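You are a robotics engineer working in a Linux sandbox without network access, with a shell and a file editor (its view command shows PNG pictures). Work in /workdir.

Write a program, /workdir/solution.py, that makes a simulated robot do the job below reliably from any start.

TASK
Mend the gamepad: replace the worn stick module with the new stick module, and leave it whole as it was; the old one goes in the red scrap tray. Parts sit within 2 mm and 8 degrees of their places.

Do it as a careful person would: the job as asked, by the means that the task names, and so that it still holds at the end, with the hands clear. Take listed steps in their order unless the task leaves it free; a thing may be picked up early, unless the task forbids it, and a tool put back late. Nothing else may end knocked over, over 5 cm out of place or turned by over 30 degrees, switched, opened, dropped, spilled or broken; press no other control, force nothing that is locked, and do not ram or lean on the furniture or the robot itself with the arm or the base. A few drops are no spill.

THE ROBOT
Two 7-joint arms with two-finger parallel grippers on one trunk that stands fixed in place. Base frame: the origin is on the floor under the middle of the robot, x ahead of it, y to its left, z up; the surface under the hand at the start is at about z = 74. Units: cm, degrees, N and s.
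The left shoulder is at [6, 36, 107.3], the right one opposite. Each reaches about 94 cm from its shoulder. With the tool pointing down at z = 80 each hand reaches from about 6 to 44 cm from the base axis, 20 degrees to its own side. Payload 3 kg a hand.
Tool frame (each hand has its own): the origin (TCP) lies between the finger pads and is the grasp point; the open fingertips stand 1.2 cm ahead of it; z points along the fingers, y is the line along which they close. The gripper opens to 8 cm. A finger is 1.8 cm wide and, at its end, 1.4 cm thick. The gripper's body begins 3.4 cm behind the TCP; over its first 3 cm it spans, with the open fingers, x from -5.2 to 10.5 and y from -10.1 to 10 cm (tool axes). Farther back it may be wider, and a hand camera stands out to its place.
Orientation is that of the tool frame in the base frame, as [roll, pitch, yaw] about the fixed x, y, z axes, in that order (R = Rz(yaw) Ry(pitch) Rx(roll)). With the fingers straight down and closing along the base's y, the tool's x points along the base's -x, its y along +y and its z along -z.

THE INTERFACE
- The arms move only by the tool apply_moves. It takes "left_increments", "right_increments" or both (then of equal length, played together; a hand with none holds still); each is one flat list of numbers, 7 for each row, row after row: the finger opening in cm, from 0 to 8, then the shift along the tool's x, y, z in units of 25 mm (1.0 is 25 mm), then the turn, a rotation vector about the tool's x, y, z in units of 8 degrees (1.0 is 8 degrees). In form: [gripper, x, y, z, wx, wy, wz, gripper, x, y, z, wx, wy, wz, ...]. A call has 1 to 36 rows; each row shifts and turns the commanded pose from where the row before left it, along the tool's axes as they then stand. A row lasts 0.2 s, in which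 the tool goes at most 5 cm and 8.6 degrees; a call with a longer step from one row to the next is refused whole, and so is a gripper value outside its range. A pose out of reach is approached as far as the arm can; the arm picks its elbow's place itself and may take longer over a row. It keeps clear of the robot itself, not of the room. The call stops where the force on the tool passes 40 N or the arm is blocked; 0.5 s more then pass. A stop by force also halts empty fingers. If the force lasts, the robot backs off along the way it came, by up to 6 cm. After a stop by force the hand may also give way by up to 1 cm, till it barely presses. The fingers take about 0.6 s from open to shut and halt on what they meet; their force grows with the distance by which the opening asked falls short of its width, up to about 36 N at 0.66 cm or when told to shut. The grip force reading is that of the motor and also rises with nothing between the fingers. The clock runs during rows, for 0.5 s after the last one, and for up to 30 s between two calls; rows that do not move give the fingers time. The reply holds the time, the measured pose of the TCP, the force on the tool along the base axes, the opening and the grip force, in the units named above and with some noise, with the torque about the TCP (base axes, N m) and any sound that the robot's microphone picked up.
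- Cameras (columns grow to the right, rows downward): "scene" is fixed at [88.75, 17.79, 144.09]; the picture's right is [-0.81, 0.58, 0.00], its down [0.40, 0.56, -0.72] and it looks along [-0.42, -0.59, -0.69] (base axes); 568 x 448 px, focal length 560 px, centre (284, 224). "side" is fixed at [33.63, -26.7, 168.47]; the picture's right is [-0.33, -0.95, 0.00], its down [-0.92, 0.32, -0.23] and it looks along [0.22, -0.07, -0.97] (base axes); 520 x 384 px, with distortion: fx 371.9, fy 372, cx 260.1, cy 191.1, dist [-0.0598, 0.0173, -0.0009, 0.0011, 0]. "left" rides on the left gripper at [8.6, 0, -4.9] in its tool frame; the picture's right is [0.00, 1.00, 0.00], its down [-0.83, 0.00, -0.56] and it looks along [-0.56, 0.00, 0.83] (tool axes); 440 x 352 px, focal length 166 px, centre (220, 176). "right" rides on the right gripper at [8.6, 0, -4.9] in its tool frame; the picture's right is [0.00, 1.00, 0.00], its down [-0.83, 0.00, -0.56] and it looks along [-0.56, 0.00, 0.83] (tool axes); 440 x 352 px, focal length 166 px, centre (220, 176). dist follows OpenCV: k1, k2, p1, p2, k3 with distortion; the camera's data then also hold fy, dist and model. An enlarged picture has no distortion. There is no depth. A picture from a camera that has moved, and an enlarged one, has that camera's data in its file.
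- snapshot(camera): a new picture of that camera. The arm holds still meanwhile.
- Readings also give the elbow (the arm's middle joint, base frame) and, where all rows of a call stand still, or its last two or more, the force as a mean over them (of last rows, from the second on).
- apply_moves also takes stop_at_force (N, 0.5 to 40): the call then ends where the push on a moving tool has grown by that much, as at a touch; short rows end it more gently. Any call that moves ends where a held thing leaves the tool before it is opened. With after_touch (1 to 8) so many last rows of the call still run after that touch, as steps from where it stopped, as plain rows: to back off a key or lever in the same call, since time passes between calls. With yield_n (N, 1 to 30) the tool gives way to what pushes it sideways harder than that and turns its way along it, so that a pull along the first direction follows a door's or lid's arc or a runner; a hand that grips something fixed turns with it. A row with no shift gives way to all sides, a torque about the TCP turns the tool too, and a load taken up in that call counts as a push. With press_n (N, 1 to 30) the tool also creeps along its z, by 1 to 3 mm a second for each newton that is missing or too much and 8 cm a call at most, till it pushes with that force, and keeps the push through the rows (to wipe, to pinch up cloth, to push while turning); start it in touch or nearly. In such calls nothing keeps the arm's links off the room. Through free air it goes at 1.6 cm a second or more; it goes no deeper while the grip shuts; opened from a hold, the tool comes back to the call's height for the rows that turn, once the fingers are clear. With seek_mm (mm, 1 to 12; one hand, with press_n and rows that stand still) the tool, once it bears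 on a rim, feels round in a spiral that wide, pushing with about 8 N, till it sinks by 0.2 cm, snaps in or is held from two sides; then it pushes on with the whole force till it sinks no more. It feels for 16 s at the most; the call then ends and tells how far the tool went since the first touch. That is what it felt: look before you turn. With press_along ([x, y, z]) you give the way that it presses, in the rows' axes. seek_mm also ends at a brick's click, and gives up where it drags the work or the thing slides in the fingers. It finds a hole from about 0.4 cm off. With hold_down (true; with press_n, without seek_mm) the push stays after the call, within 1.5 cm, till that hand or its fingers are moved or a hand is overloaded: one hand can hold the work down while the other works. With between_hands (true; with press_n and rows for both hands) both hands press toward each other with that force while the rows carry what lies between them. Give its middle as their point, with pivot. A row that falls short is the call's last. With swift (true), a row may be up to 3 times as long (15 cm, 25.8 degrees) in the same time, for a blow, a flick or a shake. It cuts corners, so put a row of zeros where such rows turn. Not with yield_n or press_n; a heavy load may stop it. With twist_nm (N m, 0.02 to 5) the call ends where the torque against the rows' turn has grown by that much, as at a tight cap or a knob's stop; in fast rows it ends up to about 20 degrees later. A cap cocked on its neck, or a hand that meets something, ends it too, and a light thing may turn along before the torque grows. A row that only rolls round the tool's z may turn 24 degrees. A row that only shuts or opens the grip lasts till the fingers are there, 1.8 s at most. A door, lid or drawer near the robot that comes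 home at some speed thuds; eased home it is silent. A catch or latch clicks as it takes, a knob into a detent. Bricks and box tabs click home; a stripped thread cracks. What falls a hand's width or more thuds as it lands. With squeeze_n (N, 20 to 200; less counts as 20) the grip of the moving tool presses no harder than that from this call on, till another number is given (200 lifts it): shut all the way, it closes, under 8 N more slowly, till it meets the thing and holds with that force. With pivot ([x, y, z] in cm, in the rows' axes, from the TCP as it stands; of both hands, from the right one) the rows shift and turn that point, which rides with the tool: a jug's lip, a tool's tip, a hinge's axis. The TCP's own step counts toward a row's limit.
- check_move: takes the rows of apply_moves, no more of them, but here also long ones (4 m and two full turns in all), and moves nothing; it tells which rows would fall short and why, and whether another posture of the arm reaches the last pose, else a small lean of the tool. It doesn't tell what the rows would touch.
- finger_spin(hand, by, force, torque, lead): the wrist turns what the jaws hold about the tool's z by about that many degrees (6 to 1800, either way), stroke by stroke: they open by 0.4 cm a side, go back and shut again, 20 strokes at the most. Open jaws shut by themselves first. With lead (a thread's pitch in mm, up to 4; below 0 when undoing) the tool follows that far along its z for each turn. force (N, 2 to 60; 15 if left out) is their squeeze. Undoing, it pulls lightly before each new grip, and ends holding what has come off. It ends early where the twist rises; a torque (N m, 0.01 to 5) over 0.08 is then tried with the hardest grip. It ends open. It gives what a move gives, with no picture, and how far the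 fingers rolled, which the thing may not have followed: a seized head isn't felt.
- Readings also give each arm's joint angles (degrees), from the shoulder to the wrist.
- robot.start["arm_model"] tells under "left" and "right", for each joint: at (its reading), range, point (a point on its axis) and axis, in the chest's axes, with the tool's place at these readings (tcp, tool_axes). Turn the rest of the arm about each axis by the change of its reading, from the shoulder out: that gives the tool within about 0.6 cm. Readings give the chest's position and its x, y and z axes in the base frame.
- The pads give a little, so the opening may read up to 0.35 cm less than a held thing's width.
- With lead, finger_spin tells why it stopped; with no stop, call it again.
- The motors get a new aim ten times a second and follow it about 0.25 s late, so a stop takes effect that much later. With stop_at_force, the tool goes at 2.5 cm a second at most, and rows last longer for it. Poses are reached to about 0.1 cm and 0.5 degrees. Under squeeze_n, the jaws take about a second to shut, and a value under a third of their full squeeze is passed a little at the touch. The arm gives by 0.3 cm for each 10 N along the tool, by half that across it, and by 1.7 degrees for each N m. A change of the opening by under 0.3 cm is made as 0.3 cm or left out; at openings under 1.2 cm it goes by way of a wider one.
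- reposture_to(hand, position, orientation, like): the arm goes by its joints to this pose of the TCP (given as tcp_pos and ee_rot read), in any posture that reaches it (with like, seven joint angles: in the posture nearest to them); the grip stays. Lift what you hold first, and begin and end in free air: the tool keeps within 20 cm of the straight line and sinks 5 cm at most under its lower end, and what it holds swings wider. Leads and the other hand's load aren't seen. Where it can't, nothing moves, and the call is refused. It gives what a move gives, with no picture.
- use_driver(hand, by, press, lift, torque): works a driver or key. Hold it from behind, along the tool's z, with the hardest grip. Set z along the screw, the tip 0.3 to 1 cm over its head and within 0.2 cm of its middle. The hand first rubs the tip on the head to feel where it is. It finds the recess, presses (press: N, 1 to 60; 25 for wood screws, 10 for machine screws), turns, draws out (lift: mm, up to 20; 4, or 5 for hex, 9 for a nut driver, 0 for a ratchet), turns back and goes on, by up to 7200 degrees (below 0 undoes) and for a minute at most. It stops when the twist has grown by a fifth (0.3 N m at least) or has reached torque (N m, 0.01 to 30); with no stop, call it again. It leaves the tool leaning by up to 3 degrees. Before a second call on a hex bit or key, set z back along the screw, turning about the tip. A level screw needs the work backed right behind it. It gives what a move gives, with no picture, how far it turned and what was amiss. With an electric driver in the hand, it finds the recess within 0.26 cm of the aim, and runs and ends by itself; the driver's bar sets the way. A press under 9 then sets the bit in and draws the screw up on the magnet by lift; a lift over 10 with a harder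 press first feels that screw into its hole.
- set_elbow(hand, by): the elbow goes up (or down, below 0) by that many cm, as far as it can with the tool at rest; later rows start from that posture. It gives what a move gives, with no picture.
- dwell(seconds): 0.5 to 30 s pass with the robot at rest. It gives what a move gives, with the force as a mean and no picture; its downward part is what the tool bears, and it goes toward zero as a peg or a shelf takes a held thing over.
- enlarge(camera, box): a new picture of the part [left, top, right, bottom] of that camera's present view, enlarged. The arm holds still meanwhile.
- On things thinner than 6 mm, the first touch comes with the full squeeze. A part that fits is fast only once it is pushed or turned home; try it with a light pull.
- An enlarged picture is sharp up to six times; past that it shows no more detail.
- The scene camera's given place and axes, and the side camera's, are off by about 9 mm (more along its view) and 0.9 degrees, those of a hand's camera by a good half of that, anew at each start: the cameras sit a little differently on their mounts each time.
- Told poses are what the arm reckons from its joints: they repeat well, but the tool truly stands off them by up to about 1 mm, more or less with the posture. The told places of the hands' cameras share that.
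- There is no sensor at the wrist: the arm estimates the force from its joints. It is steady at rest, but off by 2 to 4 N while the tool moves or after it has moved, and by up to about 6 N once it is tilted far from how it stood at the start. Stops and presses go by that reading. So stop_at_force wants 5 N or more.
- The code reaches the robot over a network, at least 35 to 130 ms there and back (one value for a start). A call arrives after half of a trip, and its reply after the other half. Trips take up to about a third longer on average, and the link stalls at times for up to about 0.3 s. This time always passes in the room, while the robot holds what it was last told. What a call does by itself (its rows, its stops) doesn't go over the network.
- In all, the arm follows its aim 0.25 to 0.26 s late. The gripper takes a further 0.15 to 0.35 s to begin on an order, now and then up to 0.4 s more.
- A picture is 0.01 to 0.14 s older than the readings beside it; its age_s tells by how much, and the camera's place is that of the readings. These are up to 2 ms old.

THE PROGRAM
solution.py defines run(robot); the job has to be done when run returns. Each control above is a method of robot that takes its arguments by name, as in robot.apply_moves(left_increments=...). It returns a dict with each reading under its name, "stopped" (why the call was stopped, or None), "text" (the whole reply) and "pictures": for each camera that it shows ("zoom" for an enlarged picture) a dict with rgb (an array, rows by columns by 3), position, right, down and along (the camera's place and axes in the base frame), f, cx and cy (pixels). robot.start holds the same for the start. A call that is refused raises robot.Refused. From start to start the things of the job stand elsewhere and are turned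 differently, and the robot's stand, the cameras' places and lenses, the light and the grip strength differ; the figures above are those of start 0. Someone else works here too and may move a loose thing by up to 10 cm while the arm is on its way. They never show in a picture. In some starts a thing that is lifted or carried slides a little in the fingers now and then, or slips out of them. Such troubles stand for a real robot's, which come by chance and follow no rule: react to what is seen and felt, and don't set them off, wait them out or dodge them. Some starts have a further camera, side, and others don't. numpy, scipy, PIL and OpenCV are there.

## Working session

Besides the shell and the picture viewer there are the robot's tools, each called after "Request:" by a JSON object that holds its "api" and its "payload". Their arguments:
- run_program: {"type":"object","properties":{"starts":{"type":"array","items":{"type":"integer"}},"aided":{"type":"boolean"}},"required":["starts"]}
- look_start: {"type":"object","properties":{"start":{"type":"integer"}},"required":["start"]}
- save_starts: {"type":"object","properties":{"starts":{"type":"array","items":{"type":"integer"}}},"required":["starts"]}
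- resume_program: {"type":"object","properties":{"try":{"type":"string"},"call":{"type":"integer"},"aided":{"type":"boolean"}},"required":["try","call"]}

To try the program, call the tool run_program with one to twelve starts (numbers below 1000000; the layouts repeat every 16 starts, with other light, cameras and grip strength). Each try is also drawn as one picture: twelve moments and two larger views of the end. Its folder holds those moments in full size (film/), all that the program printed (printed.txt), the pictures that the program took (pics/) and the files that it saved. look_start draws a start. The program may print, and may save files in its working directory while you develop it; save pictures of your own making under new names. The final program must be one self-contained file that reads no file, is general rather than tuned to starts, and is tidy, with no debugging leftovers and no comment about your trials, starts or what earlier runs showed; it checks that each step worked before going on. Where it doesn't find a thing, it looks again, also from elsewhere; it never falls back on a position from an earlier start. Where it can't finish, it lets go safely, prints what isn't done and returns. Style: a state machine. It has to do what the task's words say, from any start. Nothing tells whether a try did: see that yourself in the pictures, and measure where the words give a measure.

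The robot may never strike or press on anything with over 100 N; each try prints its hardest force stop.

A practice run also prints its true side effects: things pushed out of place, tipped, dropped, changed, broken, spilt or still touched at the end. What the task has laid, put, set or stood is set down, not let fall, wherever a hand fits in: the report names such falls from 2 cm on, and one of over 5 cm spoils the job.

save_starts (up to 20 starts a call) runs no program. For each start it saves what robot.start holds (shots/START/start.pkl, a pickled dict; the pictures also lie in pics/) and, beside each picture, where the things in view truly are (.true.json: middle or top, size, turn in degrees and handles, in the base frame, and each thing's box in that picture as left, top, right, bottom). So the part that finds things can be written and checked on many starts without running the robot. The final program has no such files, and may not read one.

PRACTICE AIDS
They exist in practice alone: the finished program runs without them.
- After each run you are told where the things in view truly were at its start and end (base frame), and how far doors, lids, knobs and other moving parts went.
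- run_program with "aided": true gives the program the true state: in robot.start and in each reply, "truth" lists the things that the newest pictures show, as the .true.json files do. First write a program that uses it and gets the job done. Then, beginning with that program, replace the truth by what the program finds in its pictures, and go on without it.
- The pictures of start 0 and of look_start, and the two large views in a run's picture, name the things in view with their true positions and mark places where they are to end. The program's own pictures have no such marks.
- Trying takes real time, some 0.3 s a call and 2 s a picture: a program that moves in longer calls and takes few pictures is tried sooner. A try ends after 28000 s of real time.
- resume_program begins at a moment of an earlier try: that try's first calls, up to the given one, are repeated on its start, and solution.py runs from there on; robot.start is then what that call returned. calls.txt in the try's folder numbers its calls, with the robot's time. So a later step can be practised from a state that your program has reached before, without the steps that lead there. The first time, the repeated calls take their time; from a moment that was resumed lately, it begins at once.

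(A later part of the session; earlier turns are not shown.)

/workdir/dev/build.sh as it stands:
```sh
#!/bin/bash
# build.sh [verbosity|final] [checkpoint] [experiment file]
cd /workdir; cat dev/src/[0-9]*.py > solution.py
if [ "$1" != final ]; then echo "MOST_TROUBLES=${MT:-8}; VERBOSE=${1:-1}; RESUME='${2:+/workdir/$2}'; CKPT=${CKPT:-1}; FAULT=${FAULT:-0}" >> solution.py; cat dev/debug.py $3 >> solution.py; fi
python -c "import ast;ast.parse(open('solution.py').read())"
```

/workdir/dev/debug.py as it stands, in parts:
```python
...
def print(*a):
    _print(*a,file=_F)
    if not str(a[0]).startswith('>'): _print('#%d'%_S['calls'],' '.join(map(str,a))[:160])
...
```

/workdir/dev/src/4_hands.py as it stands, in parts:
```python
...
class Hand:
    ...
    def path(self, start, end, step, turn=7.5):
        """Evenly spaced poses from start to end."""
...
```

View /workdir/dev/m94.png

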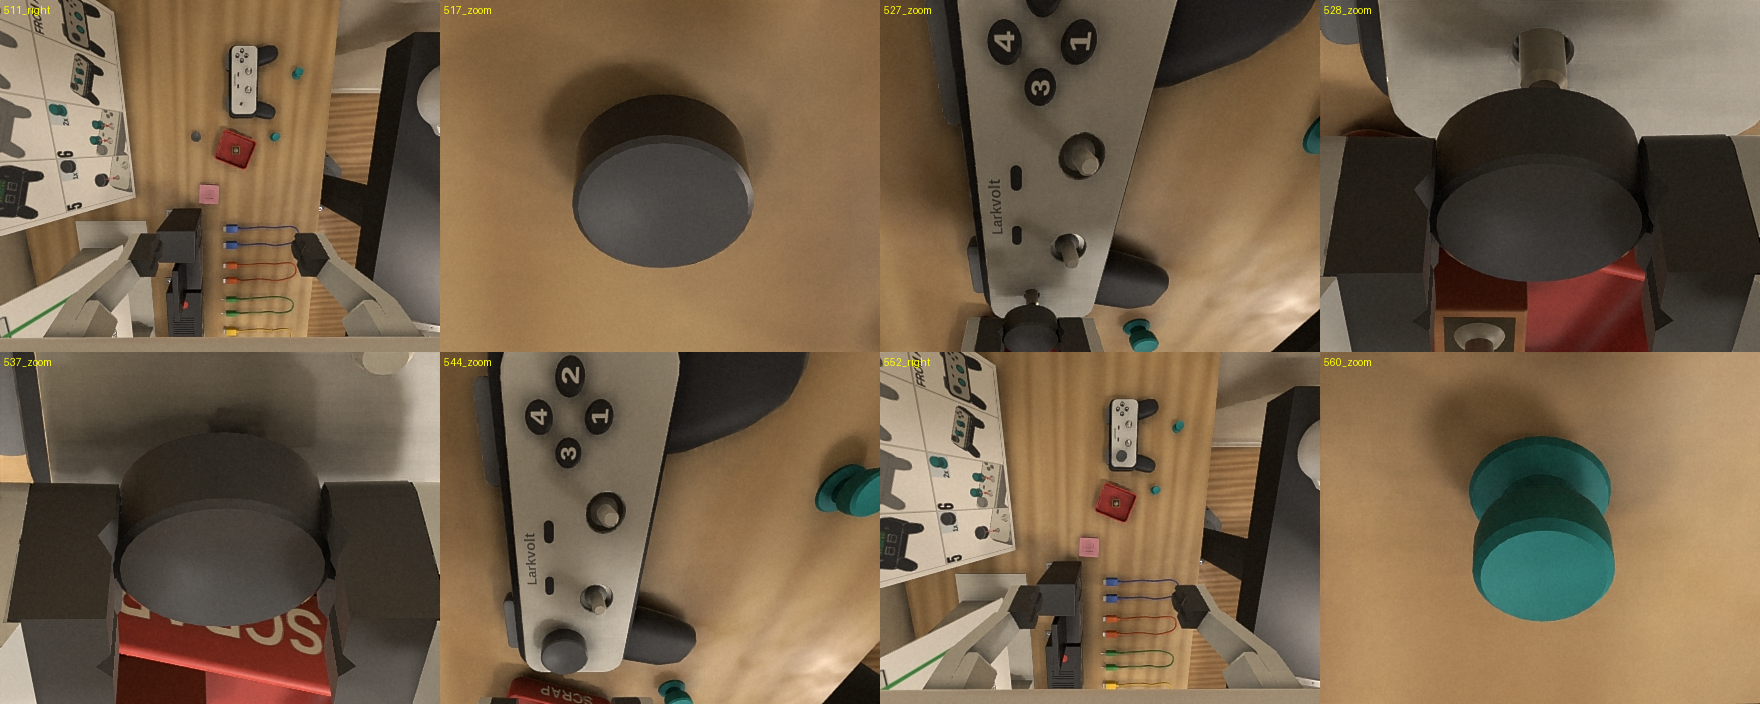

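```bash
cd /workdir && cp solution.py dev/final_v2.py && cat dev/debug.py
```

```text
# ---- debug tail
import time as _t
np.set_printoptions(precision=2,suppress=True,linewidth=220)
_S=dict(n=0,job=None,elbow=99,truth=None,calls=0)
def _p(T): return '(%.2f %.2f %.2f y%.1f t%.1f)'%(*T[:3,3],yaw_of(T),np.degrees(np.arccos(np.clip(T[2,2],-1,1))))
_F=open('log.txt','w',buffering=1); _print=print
def _log(*a): _print('  ',*a,file=_F)
def print(*a):
    _print(*a,file=_F)
    if not str(a[0]).startswith('>'): _print('#%d'%_S['calls'],' '.join(map(str,a))[:160])
_TN={'gamepad':('gamepad shell',(0,-2.0)),'faceplate':('faceplate',(0,0)),'holder':('pink parts',(0,0)),'scrap tray':('red scrap',(0,0)),'right cap':('thumb cap',(0,0)),'left cap':('thumb cap',(0,0)),'direction disc':('direction',(0,0)),'new module':('stick module',(0,0)),'worn module':('worn stick',(0,0))}
def _true(thing,T):
    if not _S['truth']: return ''
    n,o=_TN[thing.name]; mid={'faceplate':.62,'direction disc':.44}.get(thing.name,1.4 if 'module' in thing.name else .85)
    p=apply(T,[*o,mid]); c=[t for t in _S['truth'] if t['name'].startswith(n) and t.get('centre')]
    if not c: return 'T-'
    t=min(c,key=lambda t:np.linalg.norm(np.array(t['centre'])-p)); e=np.array(t['centre'])-p
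    return 'T%s y%s t%s'%(e.round(1),t.get('yaw'),t.get('tilt'))
_call=Link.call
def _call2(self,control,**k):
    j=_S['job']
    if FAULT and j and control=='apply_moves' and 'right_increments' in k and j.right.load and j.right.load is not j.pad and j.right.opening==0 and 'press_n' not in k and 'stop_at_force' not in k and _S.get('faults',0)<2 and j.lost is None:
        rng=_S.setdefault('rng',np.random.default_rng(int(abs(j.pad_origin[0,3])*1000)%9973+int(FAULT*1000)))
        rows=np.array(k['right_increments']).reshape(-1,7)
        if np.abs(rows[:,1:]).sum()>0.3 and rng.random()<FAULT:
            i=rng.integers(0,len(rows)); rows=np.vstack([rows,np.zeros((4,7))])[:i+4][:36]; i=min(i,32); rows[i:,0]=min(8,j.right.width+1.2)
            _S['faults']=_S.get('faults',0)+1; print('FAULT',j.right.load.name,_p(j.right.load.pose),'pad',_p(j.pad.pose))
            self.robot.apply_moves(right_increments=rows.ravel().tolist()); _S['calls']+=1
            k['right_increments']=[0.0]*7*6
    r=_call(self,control,**k); _S['calls']+=1
    if r.get('truth'): _S['truth']=r['truth']
    if j and j.room is not None: _S['elbow']=min(_S['elbow'],self.readings['right_elbow'][1]-j.room.wall)
    if control=="reposture_to" and VERBOSE>1: _log("REPOST",np.round(r["right_elbow"]).astype(int),np.round(r["right_joint angles"]).astype(int))
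    if control=='apply_moves':
        side='left' if 'left_increments' in k else 'right'
        h=[l for l in r['text'].split('\n') if not l.startswith(('left_','right_','chest','clock','left j','right j','stops so'))]
        hard=[l for l in h if l.startswith('hardest')]; h=[l for l in h if not l.startswith('hardest')]
        if hard and hard!=_S.get('hard'): _S['hard']=hard; print('HARD',hard[0])
        if VERBOSE>1 or ((h or 'press_n' in k) and VERBOSE):
            _log('#%d'%_S['calls'],side[0],r[side+'_tcp_pos'],r[side+'_ee_rot'],'F',r[side+'_force'],'w',r[side+'_width'],'E',np.round(r[side+'_elbow']).astype(int),np.round(r[side+'_joint angles']).astype(int) if VERBOSE>1 else '',{a:b for a,b in k.items() if a in('press_n','seek_mm')},' | '.join(h).replace('the force on the tool changed by as much as was asked','TOUCH').split('; the commanded')[0][:230])
    return r
Link.call=_call2
_fit=Eye.fit
def _fit2(self,thing,views,*a,**k):
    T0=thing.pose; T,sup=_fit(self,thing,views,*a,**k)
    if k.get('reach')==0.2 or (a and a[0] is ANYHOW): return T,sup
    _S['n']+=1; v=views[-1]; im=cv2.resize(np.clip(v.rgb*1.25,0,255).astype('u1'),None,fx=2,fy=2,interpolation=cv2.INTER_CUBIC)
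    try:
        P,N,C,O=v.outline(thing.solids(T),k.get('others',())); P[0]; sp=v.project(P); sc=v.focal/v.in_camera(P)[:,2]
        sh,cl=v.edges(sp,N,C,max(2.5,0.09*sc.mean()))
        for p,a,b in zip(sp,np.abs(sh/sc),cl): cv2.circle(im,(int(round(2*p[0]+.5)),int(round(2*p[1]+.5))),1,(255,0,0) if b<=0.4 else (255,255,0) if a>0.07 else (0,255,0),-1)
    except Exception as e: pass
    cv2.imwrite('f%03d_%s.jpg'%(_S['n'],thing.name.replace(' ','_')),im[...,::-1])
    d=inverse(T0)@T
    if VERBOSE: _log('f%d'%_S['n'],'HAND' if isinstance(thing.host,Hand) else 'fit',thing.name,_p(T),'d',d[:3,3],turn_between(T0,T).round(1),' '.join('%s %.2f'%(getattr(o,'name',o)[:5],s) for o,s in sup.items()),_true(thing,T),self.mount if k.get('calibrate') else '')
    return T,sup
Eye.fit=_fit2
_loc=Eye.locate
def _loc2(self,thing,views,points):
    t0=_t.process_time(); T,s=_loc(self,thing,views,points); ims=[]
    for v in views:
        im=np.clip(v.rgb*1.25,0,255).astype('u1')
        for p in v.project(v.outline(thing.solids(T))[0]): cv2.circle(im,(int(round(p[0])),int(round(p[1]))),1,(0,255,0),-1)
        ims.append(im)
    _S['n']+=1; cv2.imwrite('f%03d_locate.jpg'%_S['n'],np.hstack(ims)[...,::-1])
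    _log('f%d'%_S['n'],'LOCATE',thing.name,np.array(points),_p(T),'%.2f'%s,_true(thing,T),'cpu %.0f'%(_t.process_time()-t0))
    return T,s
Eye.locate=_loc2
_gr=Bench.grip
def _gr2(self,thing,grasp):
    if self.lost: _log('GRIP',np.round(self.right.reading('joint angles')).astype(int),thing.name,'hand',_p(thing.pose@grasp.at),'rel',_p(grasp.at),'w',grasp.width,'spare %.2f'%self.spare_room(thing,grasp,thing.pose))
    return _gr(self,thing,grasp)
Bench.grip=_gr2
_bl=Eye.blobs
def _bl2(self,*a):
    r=_bl(self,*a); _log('blobs',*r); return r
Eye.blobs=_bl2
def _wrap(name):
    f=getattr(Job,name)
    def g(self):
        _S['job']=self
        if name not in('survey','feel_table'): _save(self,name)
        if name=='recover' and self.right.load and not self.right.holds() and _S['truth']: print('LOST',self.right.load.name,_p(self.right.load.pose),'pad',_p(self.pad.pose))
        if name!='choose' or VERBOSE: print('>',name,self.part.name if self.part else '','#%d'%_S['calls'],'t%.0f'%self.link.readings['clock'],'elb %.0f'%_S['elbow'])
        return f(self)
    g.__name__=name; setattr(Job,name,g)
for _n in 'survey feel_table calibrate choose move_pad return_pad tell_worn take_off park scrap take_up fit inspect recover seek rescue make_room drag withdraw'.split(): _wrap(_n)

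import pickle as _pk, sys as _sys, types as _ty, os as _os
_CONST=dict(SHELL=SHELL,PLATE=PLATE,DISC=DISC,CAP=CAP,HOLDER=HOLDER,TRAY=TRAY)
_G=globals()
def _reg():
    m=_ty.ModuleType(Job.__module__); m.__dict__.update(_G); _sys.modules[Job.__module__]=m
def _save(job,name):
    if not CKPT: return
    class P(_pk.Pickler):
        def persistent_id(s,o):
            if o is job.link.robot: return 'robot'
            if o is job.survey_views and name!='calibrate': return 'empty'
            if o is job.link.readings: return 'readings'
            for k,v in _CONST.items():
                if o is v: return k
    _reg()
    import gzip
    with gzip.open('ck_%03d.pkl'%_S['calls'],'wb',compresslevel=1) as f: P(f).dump((job,name,_S['n']))
def _old(job):
    job.link.still=False; job.__dict__.setdefault('moved_away',[]); job.plate=job.covers[-1]
    if hasattr(job,'grasp'): job.right.grasp=job.grasp; job.left.grasp=None; job.lost=None; del job.grasp; job.covers[-1].grasps=make_plate().grasps
def _load(robot,path):
    class U(_pk.Unpickler):
        def persistent_load(s,k): return robot if k=='robot' else [] if k=='empty' else dict(robot.start) if k=='readings' else _CONST[k]
    _reg(); import gzip
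    job,name,_S['n']=U(gzip.open(path,'rb')).load(); _old(job); _S['calls']=int(path[-7:-4]); _S['job']=job
    return job,name
def truth(job,*names):
    r=job.link.call('snapshot',camera='scene')
    for t in r.get('truth',[]):
        if any(n in t['name'] for n in names): print('     T',t['name'],t.get('centre'),t.get('yaw'),t.get('tilt'),t.get('foot_top_z'))
def run(robot):
    if RESUME:
        job,name=_load(robot,RESUME)
        if 'experiment' in _G: return experiment(job)
        job.clear_hands=getattr(job,name); job.run()
    else: Job(robot).run()
    _print('end; elbow gap %.0f; cpu %.0f'%(_S['elbow'],_t.process_time()))
```

```bash
cd /workdir && dev/build.sh 2
```

```text
(no output)
```

Request:
{"api": "run_program", "payload": {"starts": [94,97], "aided": true}}

```text
start 94: the program ran to its end; ended at 897 s after 636 calls; force stops 0; side effects: none; picture: runs/082_start94/film.png
truly, at the start (base frame, cm): gamepad shell middle [72.4, -28.4, 75.9], turned -89.0 degrees; stick module middle [63.0, -12.0, 76.0], turned -93.0 degrees; faceplate middle [74.4, -28.4, 76.8], turned -89.0 degrees; thumb cap middle [73.4, -26.5, 78.1], turned -89.0 degrees; thumb cap middle [73.5, -30.3, 78.1], turned -89.0 degrees; direction disc middle [74.9, -23.6, 77.7], turned -89.0 degrees; red scrap tray top [56.4, -23.2, 74.4], turned 159.0 degrees; blue lead middle [46.2, 0.0, 74.3]; orange lead middle [46.2, 11.0, 74.3]; blue plug middle [57.4, 2.4, 74.6], turned -90.0 degrees; orange plug middle [57.4, 8.6, 74.5], turned -90.0 degrees; blue plug middle [57.4, -2.4, 74.6], turned -90.0 degrees; orange plug middle [57.4, 13.4, 74.5], turned -90.0 degrees; green plug middle [57.7, 19.6, 74.6], turned -90.0 degrees; green lead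 middle [46.2, 22.0, 74.3]; pink parts holder middle [63.0, -12.0, 74.5], turned -93.0 degrees
truly, at the end (base frame, cm): gamepad shell middle [72.8, -28.8, 75.9], turned -90.0 degrees; stick module middle [73.9, -26.9, 76.8], turned -90.0 degrees; faceplate middle [74.8, -28.8, 76.8], turned -90.0 degrees; thumb cap middle [73.9, -26.9, 78.1], turned -90.0 degrees; thumb cap middle [73.9, -30.7, 78.1], turned -90.0 degrees; direction disc middle [75.4, -24.0, 77.7], turned -91.0 degrees; worn stick module middle [56.4, -23.2, 75.8], turned -91.0 degrees; red scrap tray top [56.4, -23.2, 74.4], turned 159.0 degrees; gamepad leaflet middle [92.3, -31.8, 87.3], turned -88.0 degrees; red scrap tray middle [56.4, -23.2, 75.0], turned -21.0 degrees; pink parts holder middle [63.0, -12.0, 74.5], turned -93.0 degrees; lens brush middle [47.0, 44.0, 78.4], turned -90.0 degrees; green lead middle [46.2, 22.0, 74.3]; small spray bottle middle [54.0, 44.5, 79.3], turned -90.0 degrees; blue plug middle [57.4, -2.4, 74.6], turned -90.0 degrees; orange lead middle [46.2, 11.0, 74.3]
end; elbow gap 20; cpu 35

start 97: the program ran to its end; ended at 824 s after 579 calls; force stops 0; side effects: none; picture: runs/082_start97/film.png
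truly, at the start (base frame, cm): gamepad shell middle [57.9, -29.5, 75.9], turned -93.0 degrees; stick module middle [74.2, -14.2, 76.0], turned -85.0 degrees; faceplate middle [59.9, -29.6, 76.8], turned -93.0 degrees; thumb cap middle [59.1, -27.7, 78.1], turned -93.0 degrees; thumb cap middle [58.9, -31.4, 78.1], turned -93.0 degrees; direction disc middle [60.8, -24.8, 77.7], turned -93.0 degrees; red scrap tray top [55.0, -9.5, 74.4], turned 90.0 degrees; blue plug middle [57.4, 2.6, 74.6], turned -90.0 degrees; blue plug middle [57.4, 7.4, 74.6], turned -90.0 degrees; red scrap tray middle [55.0, -9.5, 75.0], turned -90.0 degrees; orange plug middle [57.4, 13.6, 74.5], turned -90.0 degrees; blue lead middle [46.2, 5.0, 74.3]; orange plug middle [57.4, 18.4, 74.5], turned -90.0 degrees; orange lead middle [46.2, 16.0, 74.3]; pink parts holder middle [74.2, -14.2, 74.5], turned -85.0 degrees; green plug middle [57.7, 24.6, 74.6], turned -90.0 degrees
truly, at the end (base frame, cm): gamepad shell middle [57.6, -29.4, 75.9], turned -94.0 degrees; stick module middle [58.8, -27.5, 76.8], turned -94.0 degrees; faceplate middle [59.5, -29.5, 76.8], turned -94.0 degrees; thumb cap middle [58.8, -27.5, 78.1], turned -94.0 degrees; thumb cap middle [58.5, -31.3, 78.1], turned -94.0 degrees; direction disc middle [60.5, -24.7, 77.7], turned -94.0 degrees; worn stick module middle [55.0, -9.3, 75.8], turned -124.0 degrees; red scrap tray top [55.0, -9.5, 74.4], turned 90.0 degrees; red scrap tray middle [55.0, -9.5, 75.0], turned -90.0 degrees; pink parts holder middle [74.2, -14.2, 74.5], turned -85.0 degrees; gamepad leaflet middle [90.8, -28.9, 87.3], turned -98.0 degrees; green lead middle [46.2, 27.0, 74.3]; lens brush middle [47.0, 49.0, 78.4], turned -90.0 degrees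; orange lead middle [46.2, 16.0, 74.3]; blue plug middle [57.4, 2.6, 74.6], turned -90.0 degrees; small spray bottle middle [54.0, 49.5, 79.3], turned -90.0 degrees
#390 fit: the faceplate has shifted in the fingers
end; elbow gap 16; cpu 32
```

```bash
cd /workdir && for s in 94 97; do python - <<E
import glob,os
d='runs/081_start$s/'
calls=[l.split() for l in open(d+'calls.txt')]
pc=[c for c in calls if c[-1] in('enlarge','snapshot')]
pics=[os.path.basename(f)[:-4] for f in sorted(glob.glob(d+'pics/*.png')) if not os.path.basename(f).startswith('000')]
print(len(pc),len(pics))
print([(c[0],p) for c,p in zip(pc,pics)][-28:])
E
done; sed -n 470,505p runs/081_start94/calls.txt | tr '\n' ';'
```

```text
71 71
[('414', '460_zoom'), ('421', '468_right'), ('427', '474_zoom'), ('440', '487_zoom'), ('443', '490_zoom'), ('456', '504_zoom'), ('463', '511_right'), ('469', '517_zoom'), ('478', '527_zoom'), ('479', '528_zoom'), ('488', '537_zoom'), ('495', '544_zoom'), ('502', '552_right'), ('510', '560_zoom'), ('523', '573_zoom'), ('524', '574_zoom'), ('537', '588_zoom'), ('545', '596_right'), ('554', '605_zoom'), ('567', '619_zoom'), ('568', '620_zoom'), ('580', '632_zoom'), ('587', '639_right'), ('600', '653_zoom'), ('618', '671_zoom'), ('628', '682_right'), ('635', '689_zoom'), ('639', '693_zoom')]
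66 66
[('376', '423_zoom'), ('390', '437_zoom'), ('391', '438_zoom'), ('400', '448_zoom'), ('407', '455_zoom'), ('414', '463_right'), ('420', '469_zoom'), ('433', '482_zoom'), ('436', '485_zoom'), ('445', '495_zoom'), ('451', '501_right'), ('458', '508_zoom'), ('471', '522_zoom'), ('472', '523_zoom'), ('485', '536_zoom'), ('491', '542_right'), ('497', '549_zoom'), ('505', '557_zoom'), ('506', '558_zoom'), ('516', '568_zoom'), ('523', '576_right'), ('532', '585_zoom'), ('545', '598_zoom'), ('546', '599_zoom'), ('559', '613_zoom'), ('566', '620_right'), ('573', '627_zoom'), ('577', '631_zoom')]
470 670.4 s apply_moves;471 671.4 s apply_moves;472 673.4 s apply_moves;473 676.1 s apply_moves;474 677.7 s apply_moves;475 678.6 s apply_moves;476 680.6 s apply_moves;477 681.7 s dwell;478 681.7 s enlarge;479 681.9 s enlarge;480 682.7 s apply_moves;481 683.6 s apply_moves;482 684.6 s apply_moves;483 685.5 s apply_moves;484 686.7 s apply_moves;485 687.6 s apply_moves;486 690.1 s apply_moves;487 691.4 s dwell;488 691.5 s enlarge;489 695.9 s apply_moves;490 698.4 s apply_moves;491 701.2 s apply_moves;492 702.6 s apply_moves;493 703.3 s apply_moves;494 704.4 s dwell;495 704.5 s enlarge;496 706.9 s apply_moves;497 708.1 s apply_moves;498 709.5 s apply_moves;499 710.7 s apply_moves;500 711.6 s reposture_to;501 712.7 s dwell;502 712.7 s snapshot;503 716.8 s apply_moves;504 718.1 s apply_moves;505 719.3 s reposture_to;
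```

```bash
cd /workdir && python - <<'E'
from PIL import Image, ImageDraw
import glob,os,json
d='runs/081_start97/pics/'
names=[os.path.basename(f)[:-4] for f in sorted(glob.glob(d+'*.png'))][-24:-12]
W=Image.new('RGB',(330*4,264*3))
for k,n in enumerate(names):
    im=Image.open(d+n+'.png').convert('RGB').resize((330,264))
    ImageDraw.Draw(im).text((4,4),n,fill=(255,255,0))
    W.paste(im,(330*(k%4),264*(k//4)))
W.save('dev/m94.png')
E
```

```text
(no output)
```

View /workdir/dev/m94.png

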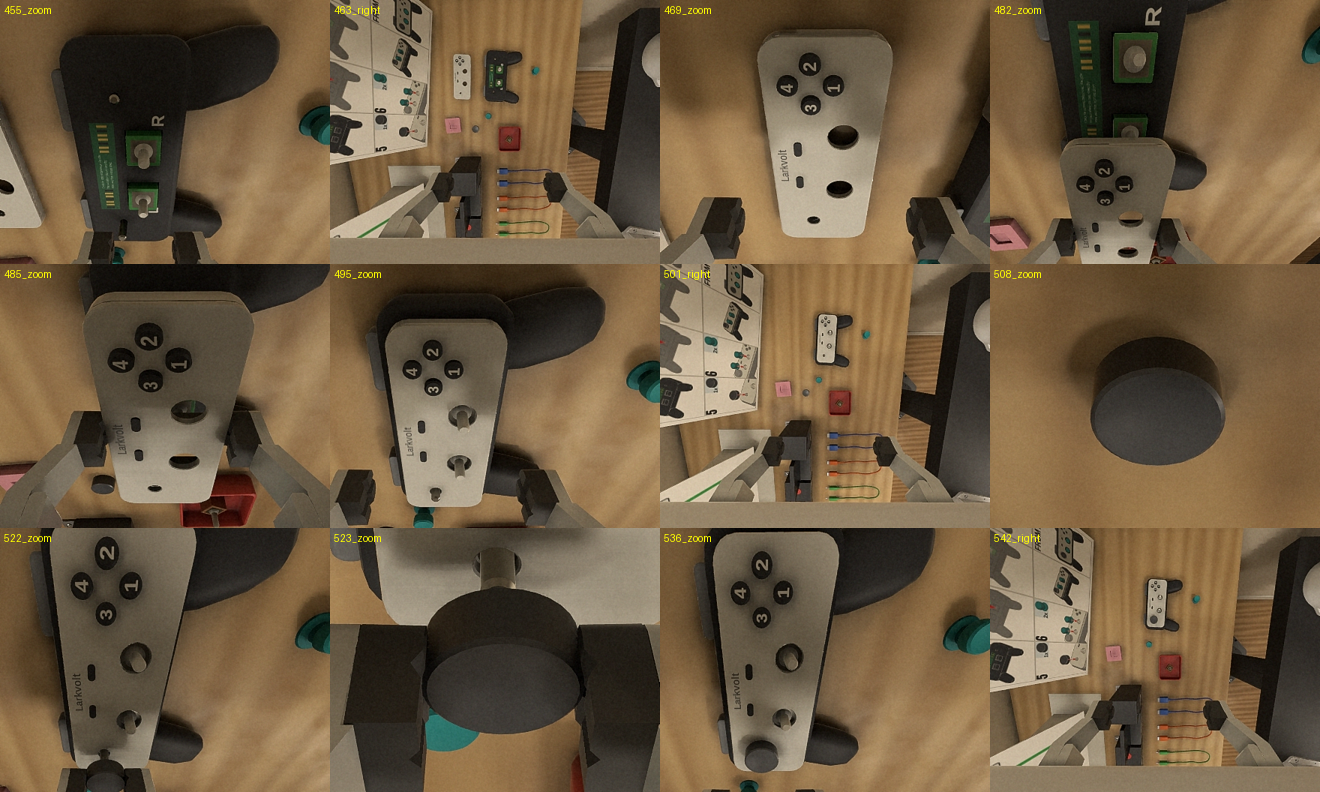

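```bash
cd /workdir && cat > solution.py <<'E'
def run(robot):
    r=robot.snapshot(camera='right')
    print([(t['name'],t.get('centre'),t.get('yaw'),t.get('tilt')) for t in r.get('truth',[]) if 'disc' in t['name'] or 'shell' in t['name']], r['right_tcp_pos'], r['right_ee_rot'], r['right_width'])
E
cp solution.py dev/probe_disc.py
```

```text
(no output)
```

Request:
{"api": "resume_program", "payload": {"try": "081_start97", "call": 458, "aided": true}}

```text
start 97: the program crashed; ended at 680 s after 1 calls; force stops 0; side effects: none; picture: runs/083_start97/film.png
truly, at the start (base frame, cm): gamepad shell middle [57.9, -29.5, 75.9], turned -93.0 degrees; stick module middle [74.2, -14.2, 76.0], turned -85.0 degrees; faceplate middle [59.9, -29.6, 76.8], turned -93.0 degrees; thumb cap middle [59.1, -27.7, 78.1], turned -93.0 degrees; thumb cap middle [58.9, -31.4, 78.1], turned -93.0 degrees; direction disc middle [60.8, -24.8, 77.7], turned -93.0 degrees; red scrap tray top [55.0, -9.5, 74.4], turned 90.0 degrees; blue plug middle [57.4, 2.6, 74.6], turned -90.0 degrees; blue plug middle [57.4, 7.4, 74.6], turned -90.0 degrees; red scrap tray middle [55.0, -9.5, 75.0], turned -90.0 degrees; orange plug middle [57.4, 13.6, 74.5], turned -90.0 degrees; blue lead middle [46.2, 5.0, 74.3]; orange plug middle [57.4, 18.4, 74.5], turned -90.0 degrees; orange lead middle [46.2, 16.0, 74.3]; pink parts holder middle [74.2, -14.2, 74.5], turned -85.0 degrees; green plug middle [57.7, 24.6, 74.6], turned -90.0 degrees
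truly, at the end (base frame, cm): gamepad shell middle [57.6, -29.5, 75.9], turned -93.0 degrees; stick module middle [58.8, -27.7, 76.8], turned -93.0 degrees; faceplate middle [59.6, -29.6, 76.8], turned -93.0 degrees; thumb cap middle [62.2, -17.3, 74.9], turned -92.0 degrees; thumb cap middle [46.9, -31.5, 74.9], turned -92.0 degrees; direction disc middle [66.7, -12.9, 74.4], turned -93.0 degrees; worn stick module middle [55.1, -9.3, 75.8], turned -124.0 degrees; red scrap tray top [55.0, -9.5, 74.4], turned 90.0 degrees; pink parts holder middle [74.2, -14.2, 74.5], turned -85.0 degrees; red scrap tray middle [55.0, -9.5, 75.0], turned -90.0 degrees; blue plug middle [57.4, 2.6, 74.6], turned -90.0 degrees; blue plug middle [57.4, 7.4, 74.6], turned -90.0 degrees; blue lead middle [46.2, 5.0, 74.3]; gamepad leaflet middle [90.8, -28.9, 87.3], turned -98.0 degrees; orange plug middle [57.4, 13.6, 74.5], turned -90.0 degrees; orange plug middle [57.4, 18.4, 74.5], turned -90.0 degrees
Traceback (most recent call last):
  File "solution.py", line 3, in run
    print([(t['name'],t.get('centre'),t.get('yaw'),t.get('tilt')) for t in r.get('truth',[]) if 'disc' in t['name'] or 'shell' in t['name']], r['right_tcp_pos'], r['right_ee_rot'], r['right_width'])
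                                                                                                                                              ~^^^^^^^^^^^^^^^^^
KeyError: 'right_tcp_pos'
```

Request:
{"api": "resume_program", "payload": {"try": "081_start94", "call": 488, "aided": true}}

```text
start 94: the program crashed; ended at 692 s after 1 calls; force stops 0; side effects: gp cross is still touched; picture: runs/084_start94/film.png
truly, at the start (base frame, cm): gamepad shell middle [72.4, -28.4, 75.9], turned -89.0 degrees; stick module middle [63.0, -12.0, 76.0], turned -93.0 degrees; faceplate middle [74.4, -28.4, 76.8], turned -89.0 degrees; thumb cap middle [73.4, -26.5, 78.1], turned -89.0 degrees; thumb cap middle [73.5, -30.3, 78.1], turned -89.0 degrees; direction disc middle [74.9, -23.6, 77.7], turned -89.0 degrees; red scrap tray top [56.4, -23.2, 74.4], turned 159.0 degrees; blue lead middle [46.2, 0.0, 74.3]; orange lead middle [46.2, 11.0, 74.3]; blue plug middle [57.4, 2.4, 74.6], turned -90.0 degrees; orange plug middle [57.4, 8.6, 74.5], turned -90.0 degrees; blue plug middle [57.4, -2.4, 74.6], turned -90.0 degrees; orange plug middle [57.4, 13.4, 74.5], turned -90.0 degrees; green plug middle [57.7, 19.6, 74.6], turned -90.0 degrees; green lead middle [46.2, 22.0, 74.3]; pink parts holder middle [63.0, -12.0, 74.5], turned -93.0 degrees
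truly, at the end (base frame, cm): gamepad shell middle [52.8, -38.2, 75.9], turned -90.0 degrees; stick module middle [53.9, -36.3, 76.8], turned -90.0 degrees; stick module middle [53.9, -40.1, 76.8], turned -90.0 degrees; faceplate middle [54.8, -38.2, 76.8], turned -90.0 degrees; thumb cap middle [46.7, -26.3, 74.9], turned -90.0 degrees; thumb cap middle [42.2, -40.6, 74.9], turned -90.0 degrees; direction disc middle [55.4, -33.5, 78.1], turned -114.0 degrees; worn stick module middle [56.3, -23.2, 75.8], turned -91.0 degrees; red scrap tray top [56.4, -23.2, 74.4], turned 159.0 degrees; red scrap tray middle [56.4, -23.2, 75.0], turned -21.0 degrees; pink parts holder middle [63.0, -12.0, 74.5], turned -93.0 degrees; blue plug middle [57.4, -2.4, 74.6], turned -90.0 degrees; blue lead middle [46.2, 0.0, 74.3]; gamepad leaflet middle [92.3, -31.8, 87.3], turned -88.0 degrees; blue plug middle [57.4, 2.4, 74.6], turned -90.0 degrees; lens brush middle [47.0, 44.0, 78.4], turned -90.0 degrees
Traceback (most recent call last):
  File "solution.py", line 3, in run
    print([(t['name'],t.get('centre'),t.get('yaw'),t.get('tilt')) for t in r.get('truth',[]) if 'disc' in t['name'] or 'shell' in t['name']], r['right_tcp_pos'], r['right_ee_rot'], r['right_width'])
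                                                                                                                                              ~^^^^^^^^^^^^^^^^^
KeyError: 'right_tcp_pos'
```

```bash
cd /workdir && cat > solution.py <<'E'
def run(robot):
    s=robot.start
    print([l[:100] for l in s['text'].split('\n') if l.startswith(('right_tcp','right_ee','right_w','right_force'))])
E
sed -n 456,486p runs/081_start97/calls.txt | tr '\n' ';'
```

```text
456 678.8 s apply_moves;457 679.9 s dwell;458 680.0 s enlarge;459 681.0 s apply_moves;460 682.0 s apply_moves;461 683.0 s apply_moves;462 684.0 s apply_moves;463 685.0 s apply_moves;464 686.0 s apply_moves;465 688.0 s apply_moves;466 690.4 s apply_moves;467 692.0 s apply_moves;468 693.0 s apply_moves;469 695.0 s apply_moves;470 696.1 s dwell;471 696.2 s enlarge;472 696.4 s enlarge;473 697.6 s apply_moves;474 698.6 s apply_moves;475 699.7 s apply_moves;476 700.7 s apply_moves;477 701.7 s apply_moves;478 702.7 s apply_moves;479 705.1 s apply_moves;480 707.7 s apply_moves;481 710.9 s apply_moves;482 712.3 s apply_moves;483 713.1 s apply_moves;484 714.2 s dwell;485 714.3 s enlarge;486 717.0 s apply_moves;
```

Request:
{"api": "resume_program", "payload": {"try": "081_start97", "call": 471, "aided": true}}

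```text
start 97: the program ran to its end; ended at 696 s after 0 calls; force stops 0; side effects: gp cross is still touched; picture: runs/085_start97/film.png
truly, at the start (base frame, cm): gamepad shell middle [57.9, -29.5, 75.9], turned -93.0 degrees; stick module middle [74.2, -14.2, 76.0], turned -85.0 degrees; faceplate middle [59.9, -29.6, 76.8], turned -93.0 degrees; thumb cap middle [59.1, -27.7, 78.1], turned -93.0 degrees; thumb cap middle [58.9, -31.4, 78.1], turned -93.0 degrees; direction disc middle [60.8, -24.8, 77.7], turned -93.0 degrees; red scrap tray top [55.0, -9.5, 74.4], turned 90.0 degrees; blue plug middle [57.4, 2.6, 74.6], turned -90.0 degrees; blue plug middle [57.4, 7.4, 74.6], turned -90.0 degrees; red scrap tray middle [55.0, -9.5, 75.0], turned -90.0 degrees; orange plug middle [57.4, 13.6, 74.5], turned -90.0 degrees; blue lead middle [46.2, 5.0, 74.3]; orange plug middle [57.4, 18.4, 74.5], turned -90.0 degrees; orange lead middle [46.2, 16.0, 74.3]; pink parts holder middle [74.2, -14.2, 74.5], turned -85.0 degrees; green plug middle [57.7, 24.6, 74.6], turned -90.0 degrees
truly, at the end (base frame, cm): gamepad shell middle [57.6, -29.5, 75.9], turned -93.0 degrees; stick module middle [58.8, -27.7, 76.8], turned -93.0 degrees; stick module middle [58.6, -31.5, 76.8], turned -93.0 degrees; faceplate middle [59.6, -29.6, 76.8], turned -93.0 degrees; thumb cap middle [62.2, -17.3, 74.9], turned -92.0 degrees; thumb cap middle [46.9, -31.5, 74.9], turned -92.0 degrees; direction disc middle [60.4, -24.9, 79.2], turned -93.0 degrees; worn stick module middle [55.1, -9.3, 75.8], turned -124.0 degrees; red scrap tray top [55.0, -9.5, 74.4], turned 90.0 degrees; red scrap tray middle [55.0, -9.5, 75.0], turned -90.0 degrees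; pink parts holder middle [74.2, -14.2, 74.5], turned -85.0 degrees; blue plug middle [57.4, 2.6, 74.6], turned -90.0 degrees; gamepad leaflet middle [90.8, -28.9, 87.3], turned -98.0 degrees; blue plug middle [57.4, 7.4, 74.6], turned -90.0 degrees; blue lead middle [46.2, 5.0, 74.3]; green lead middle [46.2, 27.0, 74.3]
[]
```

Request:
{"api": "resume_program", "payload": {"try": "081_start94", "call": 474, "aided": true}}

```text
start 94: the program ran to its end; ended at 678 s after 0 calls; force stops 0; side effects: gp cross is still touched; picture: runs/086_start94/film.png
truly, at the start (base frame, cm): gamepad shell middle [72.4, -28.4, 75.9], turned -89.0 degrees; stick module middle [63.0, -12.0, 76.0], turned -93.0 degrees; faceplate middle [74.4, -28.4, 76.8], turned -89.0 degrees; thumb cap middle [73.4, -26.5, 78.1], turned -89.0 degrees; thumb cap middle [73.5, -30.3, 78.1], turned -89.0 degrees; direction disc middle [74.9, -23.6, 77.7], turned -89.0 degrees; red scrap tray top [56.4, -23.2, 74.4], turned 159.0 degrees; blue lead middle [46.2, 0.0, 74.3]; orange lead middle [46.2, 11.0, 74.3]; blue plug middle [57.4, 2.4, 74.6], turned -90.0 degrees; orange plug middle [57.4, 8.6, 74.5], turned -90.0 degrees; blue plug middle [57.4, -2.4, 74.6], turned -90.0 degrees; orange plug middle [57.4, 13.4, 74.5], turned -90.0 degrees; green plug middle [57.7, 19.6, 74.6], turned -90.0 degrees; green lead middle [46.2, 22.0, 74.3]; pink parts holder middle [63.0, -12.0, 74.5], turned -93.0 degrees
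truly, at the end (base frame, cm): gamepad shell middle [52.8, -38.2, 75.9], turned -90.0 degrees; stick module middle [53.9, -36.3, 76.8], turned -90.0 degrees; faceplate middle [54.8, -38.2, 76.8], turned -90.0 degrees; thumb cap middle [46.7, -26.3, 74.9], turned -90.0 degrees; thumb cap middle [42.2, -40.6, 74.9], turned -90.0 degrees; direction disc middle [66.0, -26.4, 75.7], turned -90.0 degrees; worn stick module middle [56.3, -23.2, 75.8], turned -91.0 degrees; red scrap tray top [56.4, -23.2, 74.4], turned 159.0 degrees; red scrap tray middle [56.4, -23.2, 75.0], turned -21.0 degrees; pink parts holder middle [63.0, -12.0, 74.5], turned -93.0 degrees; blue plug middle [57.4, -2.4, 74.6], turned -90.0 degrees; gamepad leaflet middle [92.3, -31.8, 87.3], turned -88.0 degrees; blue plug middle [57.4, 2.4, 74.6], turned -90.0 degrees; blue lead middle [46.2, 0.0, 74.3]; orange plug middle [57.4, 8.6, 74.5], turned -90.0 degrees; lens brush middle [47.0, 44.0, 78.4], turned -90.0 degrees
['right_tcp_pos: [65.99, -26.39, 76.6]', 'right_ee_rot: [-180.0, 0.1, -89.7]', 'right_force: [-1.1, 0.2, -3.3]', 'right_width: 2.31']
```

```bash
cd /workdir && ls -d runs/*/log.txt | wc -l; grep -n -A22 "> fit direction" runs/082_start94/log.txt | cut -c1-230; grep -n -A22 "> fit direction" runs/082_start97/log.txt | cut -c1-230
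```

```text
104
447:> fit direction disc #473 t684 elb 20
448-   #474 r [66.09, -26.55, 79.85] [-180.0, 0.0, -90.8] F [-0.8, -1.6, -3.6] w 2.31 E [ 30 -30 129] [ 15  35  -6 114   7  32 -85] {} 
449-   #475 r [55.92, -34.03, 80.07] [180.0, 0.2, -91.7] F [0.8, -0.3, -2.2] w 2.31 E [ 25 -34 134] [  9  22  -6 137   7  22 -91] {} 
450-   f42 fit gamepad (55.12 -38.72 74.01 y-92.1 t0.0) d [-0.03 -0.02  0.  ] [ 0.  0. -0.] facep 1.00 gamep 1.00 all 1.00 T[-0.  -0.1  1. ] y-92.0 t0 
451-   f43 HAND direction disc (55.89 -33.96 78.72 y-91.9 t0.3) d [-0.02 -0.03  0.  ] [-0.   0.2  0. ] direc 1.00 all 1.00 T[ 0. -0.  0.] y-93.0 t0 
452-   #479 r [55.89, -34.06, 79.55] [180.0, -0.3, -91.7] F [1.1, 0.0, -0.6] w 2.31 E [ 26 -34 133] [ 10  23  -7 136   6  21 -91] {} 
453-   #480 r [55.89, -33.98, 79.52] [180.0, -0.3, -92.2] F [-0.8, -1.1, -1.0] w 2.31 E [ 26 -33 133] [ 10  23  -7 136   7  21 -90] {} 
454-   #481 r [55.92, -34.05, 79.56] [-180.0, 0.2, -91.7] F [0.1, -0.1, -1.7] w 2.31 E [ 26 -34 133] [  9  23  -6 136   7  21 -91] {} 
455-   #482 r [55.82, -34.08, 79.53] [179.9, -0.3, -91.7] F [-0.2, 0.8, -0.8] w 2.31 E [ 26 -34 133] [ 10  23  -6 137   6  21 -91] {} 
456-   #483 r [55.91, -33.97, 79.55] [-179.7, -0.3, -92.2] F [-0.5, 0.0, -0.7] w 2.31 E [ 26 -34 133] [ 10  23  -7 137   6  20 -90] {} 
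457-   #484 r [55.93, -34.05, 79.54] [179.9, 0.1, -91.7] F [0.1, -0.9, -2.1] w 2.31 E [ 26 -34 133] [  9  23  -6 136   7  21 -91] {} 
458-   #485 r [55.87, -34.03, 78.66] [-179.7, 0.0, -91.7] F [-0.4, -0.9, 0.0] w 2.31 E [ 26 -34 133] [  9  24  -6 136   7  19 -91] {} stopped in row 9 (right hand): TOUCH
459-   #486 r [55.89, -34.05, 78.54] [-179.5, 0.1, -91.7] F [-6.3, -1.7, 19.9] w 2.31 E [ 27 -34 133] [  9  24  -5 136   7  19 -91] {'press_n': 20.0} heard: snap
460-   #487 r [55.88, -34.05, 78.55] [-179.6, 0.0, -91.6] F [-0.9, -1.1, -1.2] w 3.71 E [ 26 -34 133] [  9  24  -6 136   7  19 -91] {} 
461-   #488 r [55.79, -34.01, 81.13] [-179.7, 0.0, -91.6] F [-0.4, -0.6, -3.3] w 3.71 E [ 24 -34 134] [  9  20  -6 137   6  22 -90] {} 
462-   #489 r [55.92, -34.02, 82.04] [-179.7, 0.0, -91.7] F [0.6, 0.0, -1.7] w 3.71 E [ 24 -34 134] [  9  19  -6 137   5  24 -90] {} 
463-   f44 fit gamepad (55.14 -38.71 74.01 y-92.0 t0.0) d [-0.02  0.02  0.  ] [0.  0.  0.1] direc 0.97 facep 1.00 gamep 1.00 all 1.00 T[-0.  -0.1  1. ] y-92.0 t0 
464-> choose direction disc #491 t706 elb 20
465-   #492 r [55.93, -34.01, 82.03] [-179.6, 0.0, -91.6] F [0.4, 0.0, -1.5] w 8.0 E [ 24 -34 134] [  9  19  -6 137   5  24 -90] {} 
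466-   #493 r [55.95, -34.03, 91.07] [-179.6, 0.0, -91.6] F [0.0, -1.3, -3.2] w 8.0 E [ 18 -35 138] [ 10   6  -8 137   1  36 -87] {} 
467-   #494 r [58.19, -24.76, 100.81] [-179.9, -14.6, -90.9] F [-0.9, -1.7, -1.4] w 8.0 E [ 16 -33 138] [ 19   4  -3 123 -16  58 -64] {} 
468-   #495 r [59.69, -17.68, 108.08] [180.0, -24.8, -90.1] F [0.1, -2.1, -1.3] w 8.0 E [ 18 -30 137] [ 25   9   2 105 -23  78 -57] {} 
469-   REPOST [ 18 -30 137] [ 32   9  -7 105 -22  78 -58]
445:> fit direction disc #463 t673 elb 16
446-   #464 r [66.75, -12.93, 80.04] [-179.9, 0.0, -92.7] F [-0.1, -0.2, 0.1] w 2.3 E [ 30 -26 126] [ 24  40  -4 104   4  37 -69] {} 
447-   #465 r [60.5, -24.68, 80.18] [-180.0, 0.2, -93.5] F [0.7, 0.2, 0.4] w 2.3 E [ 27 -30 131] [ 17  28  -5 125   6  27 -79] {} 
448-   f53 fit gamepad (59.57 -29.43 74.05 y-93.8 t0.0) d [-0.03 -0.    0.  ] [0. 0. 0.] facep 1.00 gamep 1.00 all 1.00 T[0. 0. 1.] y-94.0 t0 
449-   f54 HAND direction disc (60.54 -24.66 78.71 y-93.6 t0.7) d [-0.03 -0.01  0.  ] [-0.   0.6  0. ] direc 0.80 all 0.80 T[-0.  -0.  -0.1] y-94.0 t0 
450-   f55 HAND direction disc (60.54 -24.72 78.75 y-93.6 t0.2) d [ 0.03 -0.01  0.04] [0.  0.1 0. ] direc 0.79 all 0.79 T[-0.   0.  -0.1] y-94.0 t0 
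451-   f56 HAND direction disc (60.54 -24.68 78.72 y-93.5 t0.7) d [-0.02 -0.01  0.51] [-0.1  0.6  0. ] direc 0.79 all 0.79 T[-0.  -0.  -0.1] y-94.0 t0 
452-   f57 HAND direction disc (60.54 -24.75 78.77 y-93.6 t0.1) d [-0.45 -0.01  0.26] [ 0.  -0.1 -0. ] direc 0.79 all 0.79 T[-0.   0.  -0.1] y-94.0 t0 
453-   f58 HAND direction disc (60.54 -24.66 78.71 y-93.5 t0.9) d [ 0.46 -0.01  0.2 ] [-0.1  0.8  0. ] direc 0.79 all 0.79 T[-0. -0. -0.] y-94.0 t0 
454-   #469 r [60.45, -24.71, 79.63] [-179.8, -0.6, -94.0] F [0.1, -0.2, 1.3] w 2.3 E [ 28 -30 131] [ 18  29  -6 125   5  26 -77] {} 
455-   #470 r [60.59, -24.78, 79.74] [-179.8, -0.6, -93.5] F [2.2, -0.8, 0.3] w 2.3 E [ 28 -30 131] [ 18  29  -6 125   5  27 -78] {} 
456-   #471 r [60.43, -24.71, 79.62] [-179.8, -0.6, -94.0] F [1.2, -1.6, -0.2] w 2.3 E [ 28 -30 131] [ 18  29  -6 125   5  26 -77] {} 
457-   #472 r [60.54, -24.77, 79.66] [-179.8, -0.6, -94.0] F [1.2, -0.6, -0.8] w 2.3 E [ 28 -30 131] [ 18  29  -6 125   5  26 -77] {} 
458-   #473 r [60.54, -24.68, 79.72] [179.8, -0.3, -93.6] F [2.0, 0.5, -0.4] w 2.3 E [ 28 -30 131] [ 18  29  -5 125   5  27 -78] {} 
459-   #474 r [60.4, -24.73, 79.58] [-179.8, -0.6, -93.5] F [1.6, 0.3, 0.4] w 2.3 E [ 28 -30 131] [ 18  29  -6 125   5  26 -78] {} 
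460-   #475 r [60.53, -24.71, 78.75] [-180.0, -0.8, -94.0] F [0.2, -1.0, 2.3] w 2.3 E [ 28 -30 130] [ 18  30  -6 124   5  26 -77] {} 
461-   #476 r [60.49, -24.71, 78.64] [-179.9, -0.7, -94.0] F [-7.4, -2.8, 20.7] w 2.3 E [ 28 -30 130] [ 18  30  -5 124   5  26 -77] {'press_n': 20.0} heard: snap
462-   #477 r [60.46, -24.72, 78.64] [-180.0, -0.7, -93.9] F [0.6, -0.6, -0.5] w 3.7 E [ 28 -30 130] [ 18  30  -5 124   5  26 -77] {} 
463-   #478 r [60.53, -24.72, 81.23] [-179.9, -0.7, -93.9] F [1.0, -0.6, -1.2] w 3.7 E [ 27 -30 132] [ 18  27  -6 125   4  28 -77] {} 
464-   #479 r [60.48, -24.73, 82.16] [-180.0, -0.8, -93.9] F [1.4, -0.8, -0.5] w 3.7 E [ 26 -30 132] [ 18  25  -6 126   4  30 -77] {} 
465-   f59 fit gamepad (59.56 -29.48 74.05 y-93.8 t0.0) d [ 0.04 -0.01  0.  ] [0.  0.  0.1] direc 1.00 facep 1.00 gamep 0.96 all 0.99 T[0. 0. 1.] y-94.0 t0 
466-> choose direction disc #481 t695 elb 16
467-   #482 r [60.5, -24.73, 82.16] [180.0, -0.7, -93.9] F [1.4, -0.6, -0.4] w 7.96 E [ 26 -30 132] [ 18  25  -6 125   4  30 -77] {} 
```

Request:
{"api": "resume_program", "payload": {"try": "081_start94", "call": 485, "aided": true}}

```text
start 94: the program ran to its end; ended at 688 s after 0 calls; force stops 0; side effects: gp cross is still touched; picture: runs/087_start94/film.png
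truly, at the start (base frame, cm): gamepad shell middle [72.4, -28.4, 75.9], turned -89.0 degrees; stick module middle [63.0, -12.0, 76.0], turned -93.0 degrees; faceplate middle [74.4, -28.4, 76.8], turned -89.0 degrees; thumb cap middle [73.4, -26.5, 78.1], turned -89.0 degrees; thumb cap middle [73.5, -30.3, 78.1], turned -89.0 degrees; direction disc middle [74.9, -23.6, 77.7], turned -89.0 degrees; red scrap tray top [56.4, -23.2, 74.4], turned 159.0 degrees; blue lead middle [46.2, 0.0, 74.3]; orange lead middle [46.2, 11.0, 74.3]; blue plug middle [57.4, 2.4, 74.6], turned -90.0 degrees; orange plug middle [57.4, 8.6, 74.5], turned -90.0 degrees; blue plug middle [57.4, -2.4, 74.6], turned -90.0 degrees; orange plug middle [57.4, 13.4, 74.5], turned -90.0 degrees; green plug middle [57.7, 19.6, 74.6], turned -90.0 degrees; green lead middle [46.2, 22.0, 74.3]; pink parts holder middle [63.0, -12.0, 74.5], turned -93.0 degrees
truly, at the end (base frame, cm): gamepad shell middle [52.8, -38.2, 75.9], turned -90.0 degrees; stick module middle [53.9, -36.3, 76.8], turned -90.0 degrees; stick module middle [53.9, -40.1, 76.8], turned -90.0 degrees; faceplate middle [54.8, -38.2, 76.8], turned -90.0 degrees; thumb cap middle [46.7, -26.3, 74.9], turned -90.0 degrees; thumb cap middle [42.2, -40.6, 74.9], turned -90.0 degrees; direction disc middle [55.4, -33.5, 78.7], turned -90.0 degrees; worn stick module middle [56.3, -23.2, 75.8], turned -91.0 degrees; red scrap tray top [56.4, -23.2, 74.4], turned 159.0 degrees; red scrap tray middle [56.4, -23.2, 75.0], turned -21.0 degrees; pink parts holder middle [63.0, -12.0, 74.5], turned -93.0 degrees; blue plug middle [57.4, -2.4, 74.6], turned -90.0 degrees; blue lead middle [46.2, 0.0, 74.3]; gamepad leaflet middle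 [92.3, -31.8, 87.3], turned -88.0 degrees; blue plug middle [57.4, 2.4, 74.6], turned -90.0 degrees; lens brush middle [47.0, 44.0, 78.4], turned -90.0 degrees
['right_tcp_pos: [55.42, -33.45, 79.55]', 'right_ee_rot: [179.9, -1.2, -89.7]', 'right_force: [0.3, -0.7, -1.3]', 'right_width: 2.31']
```

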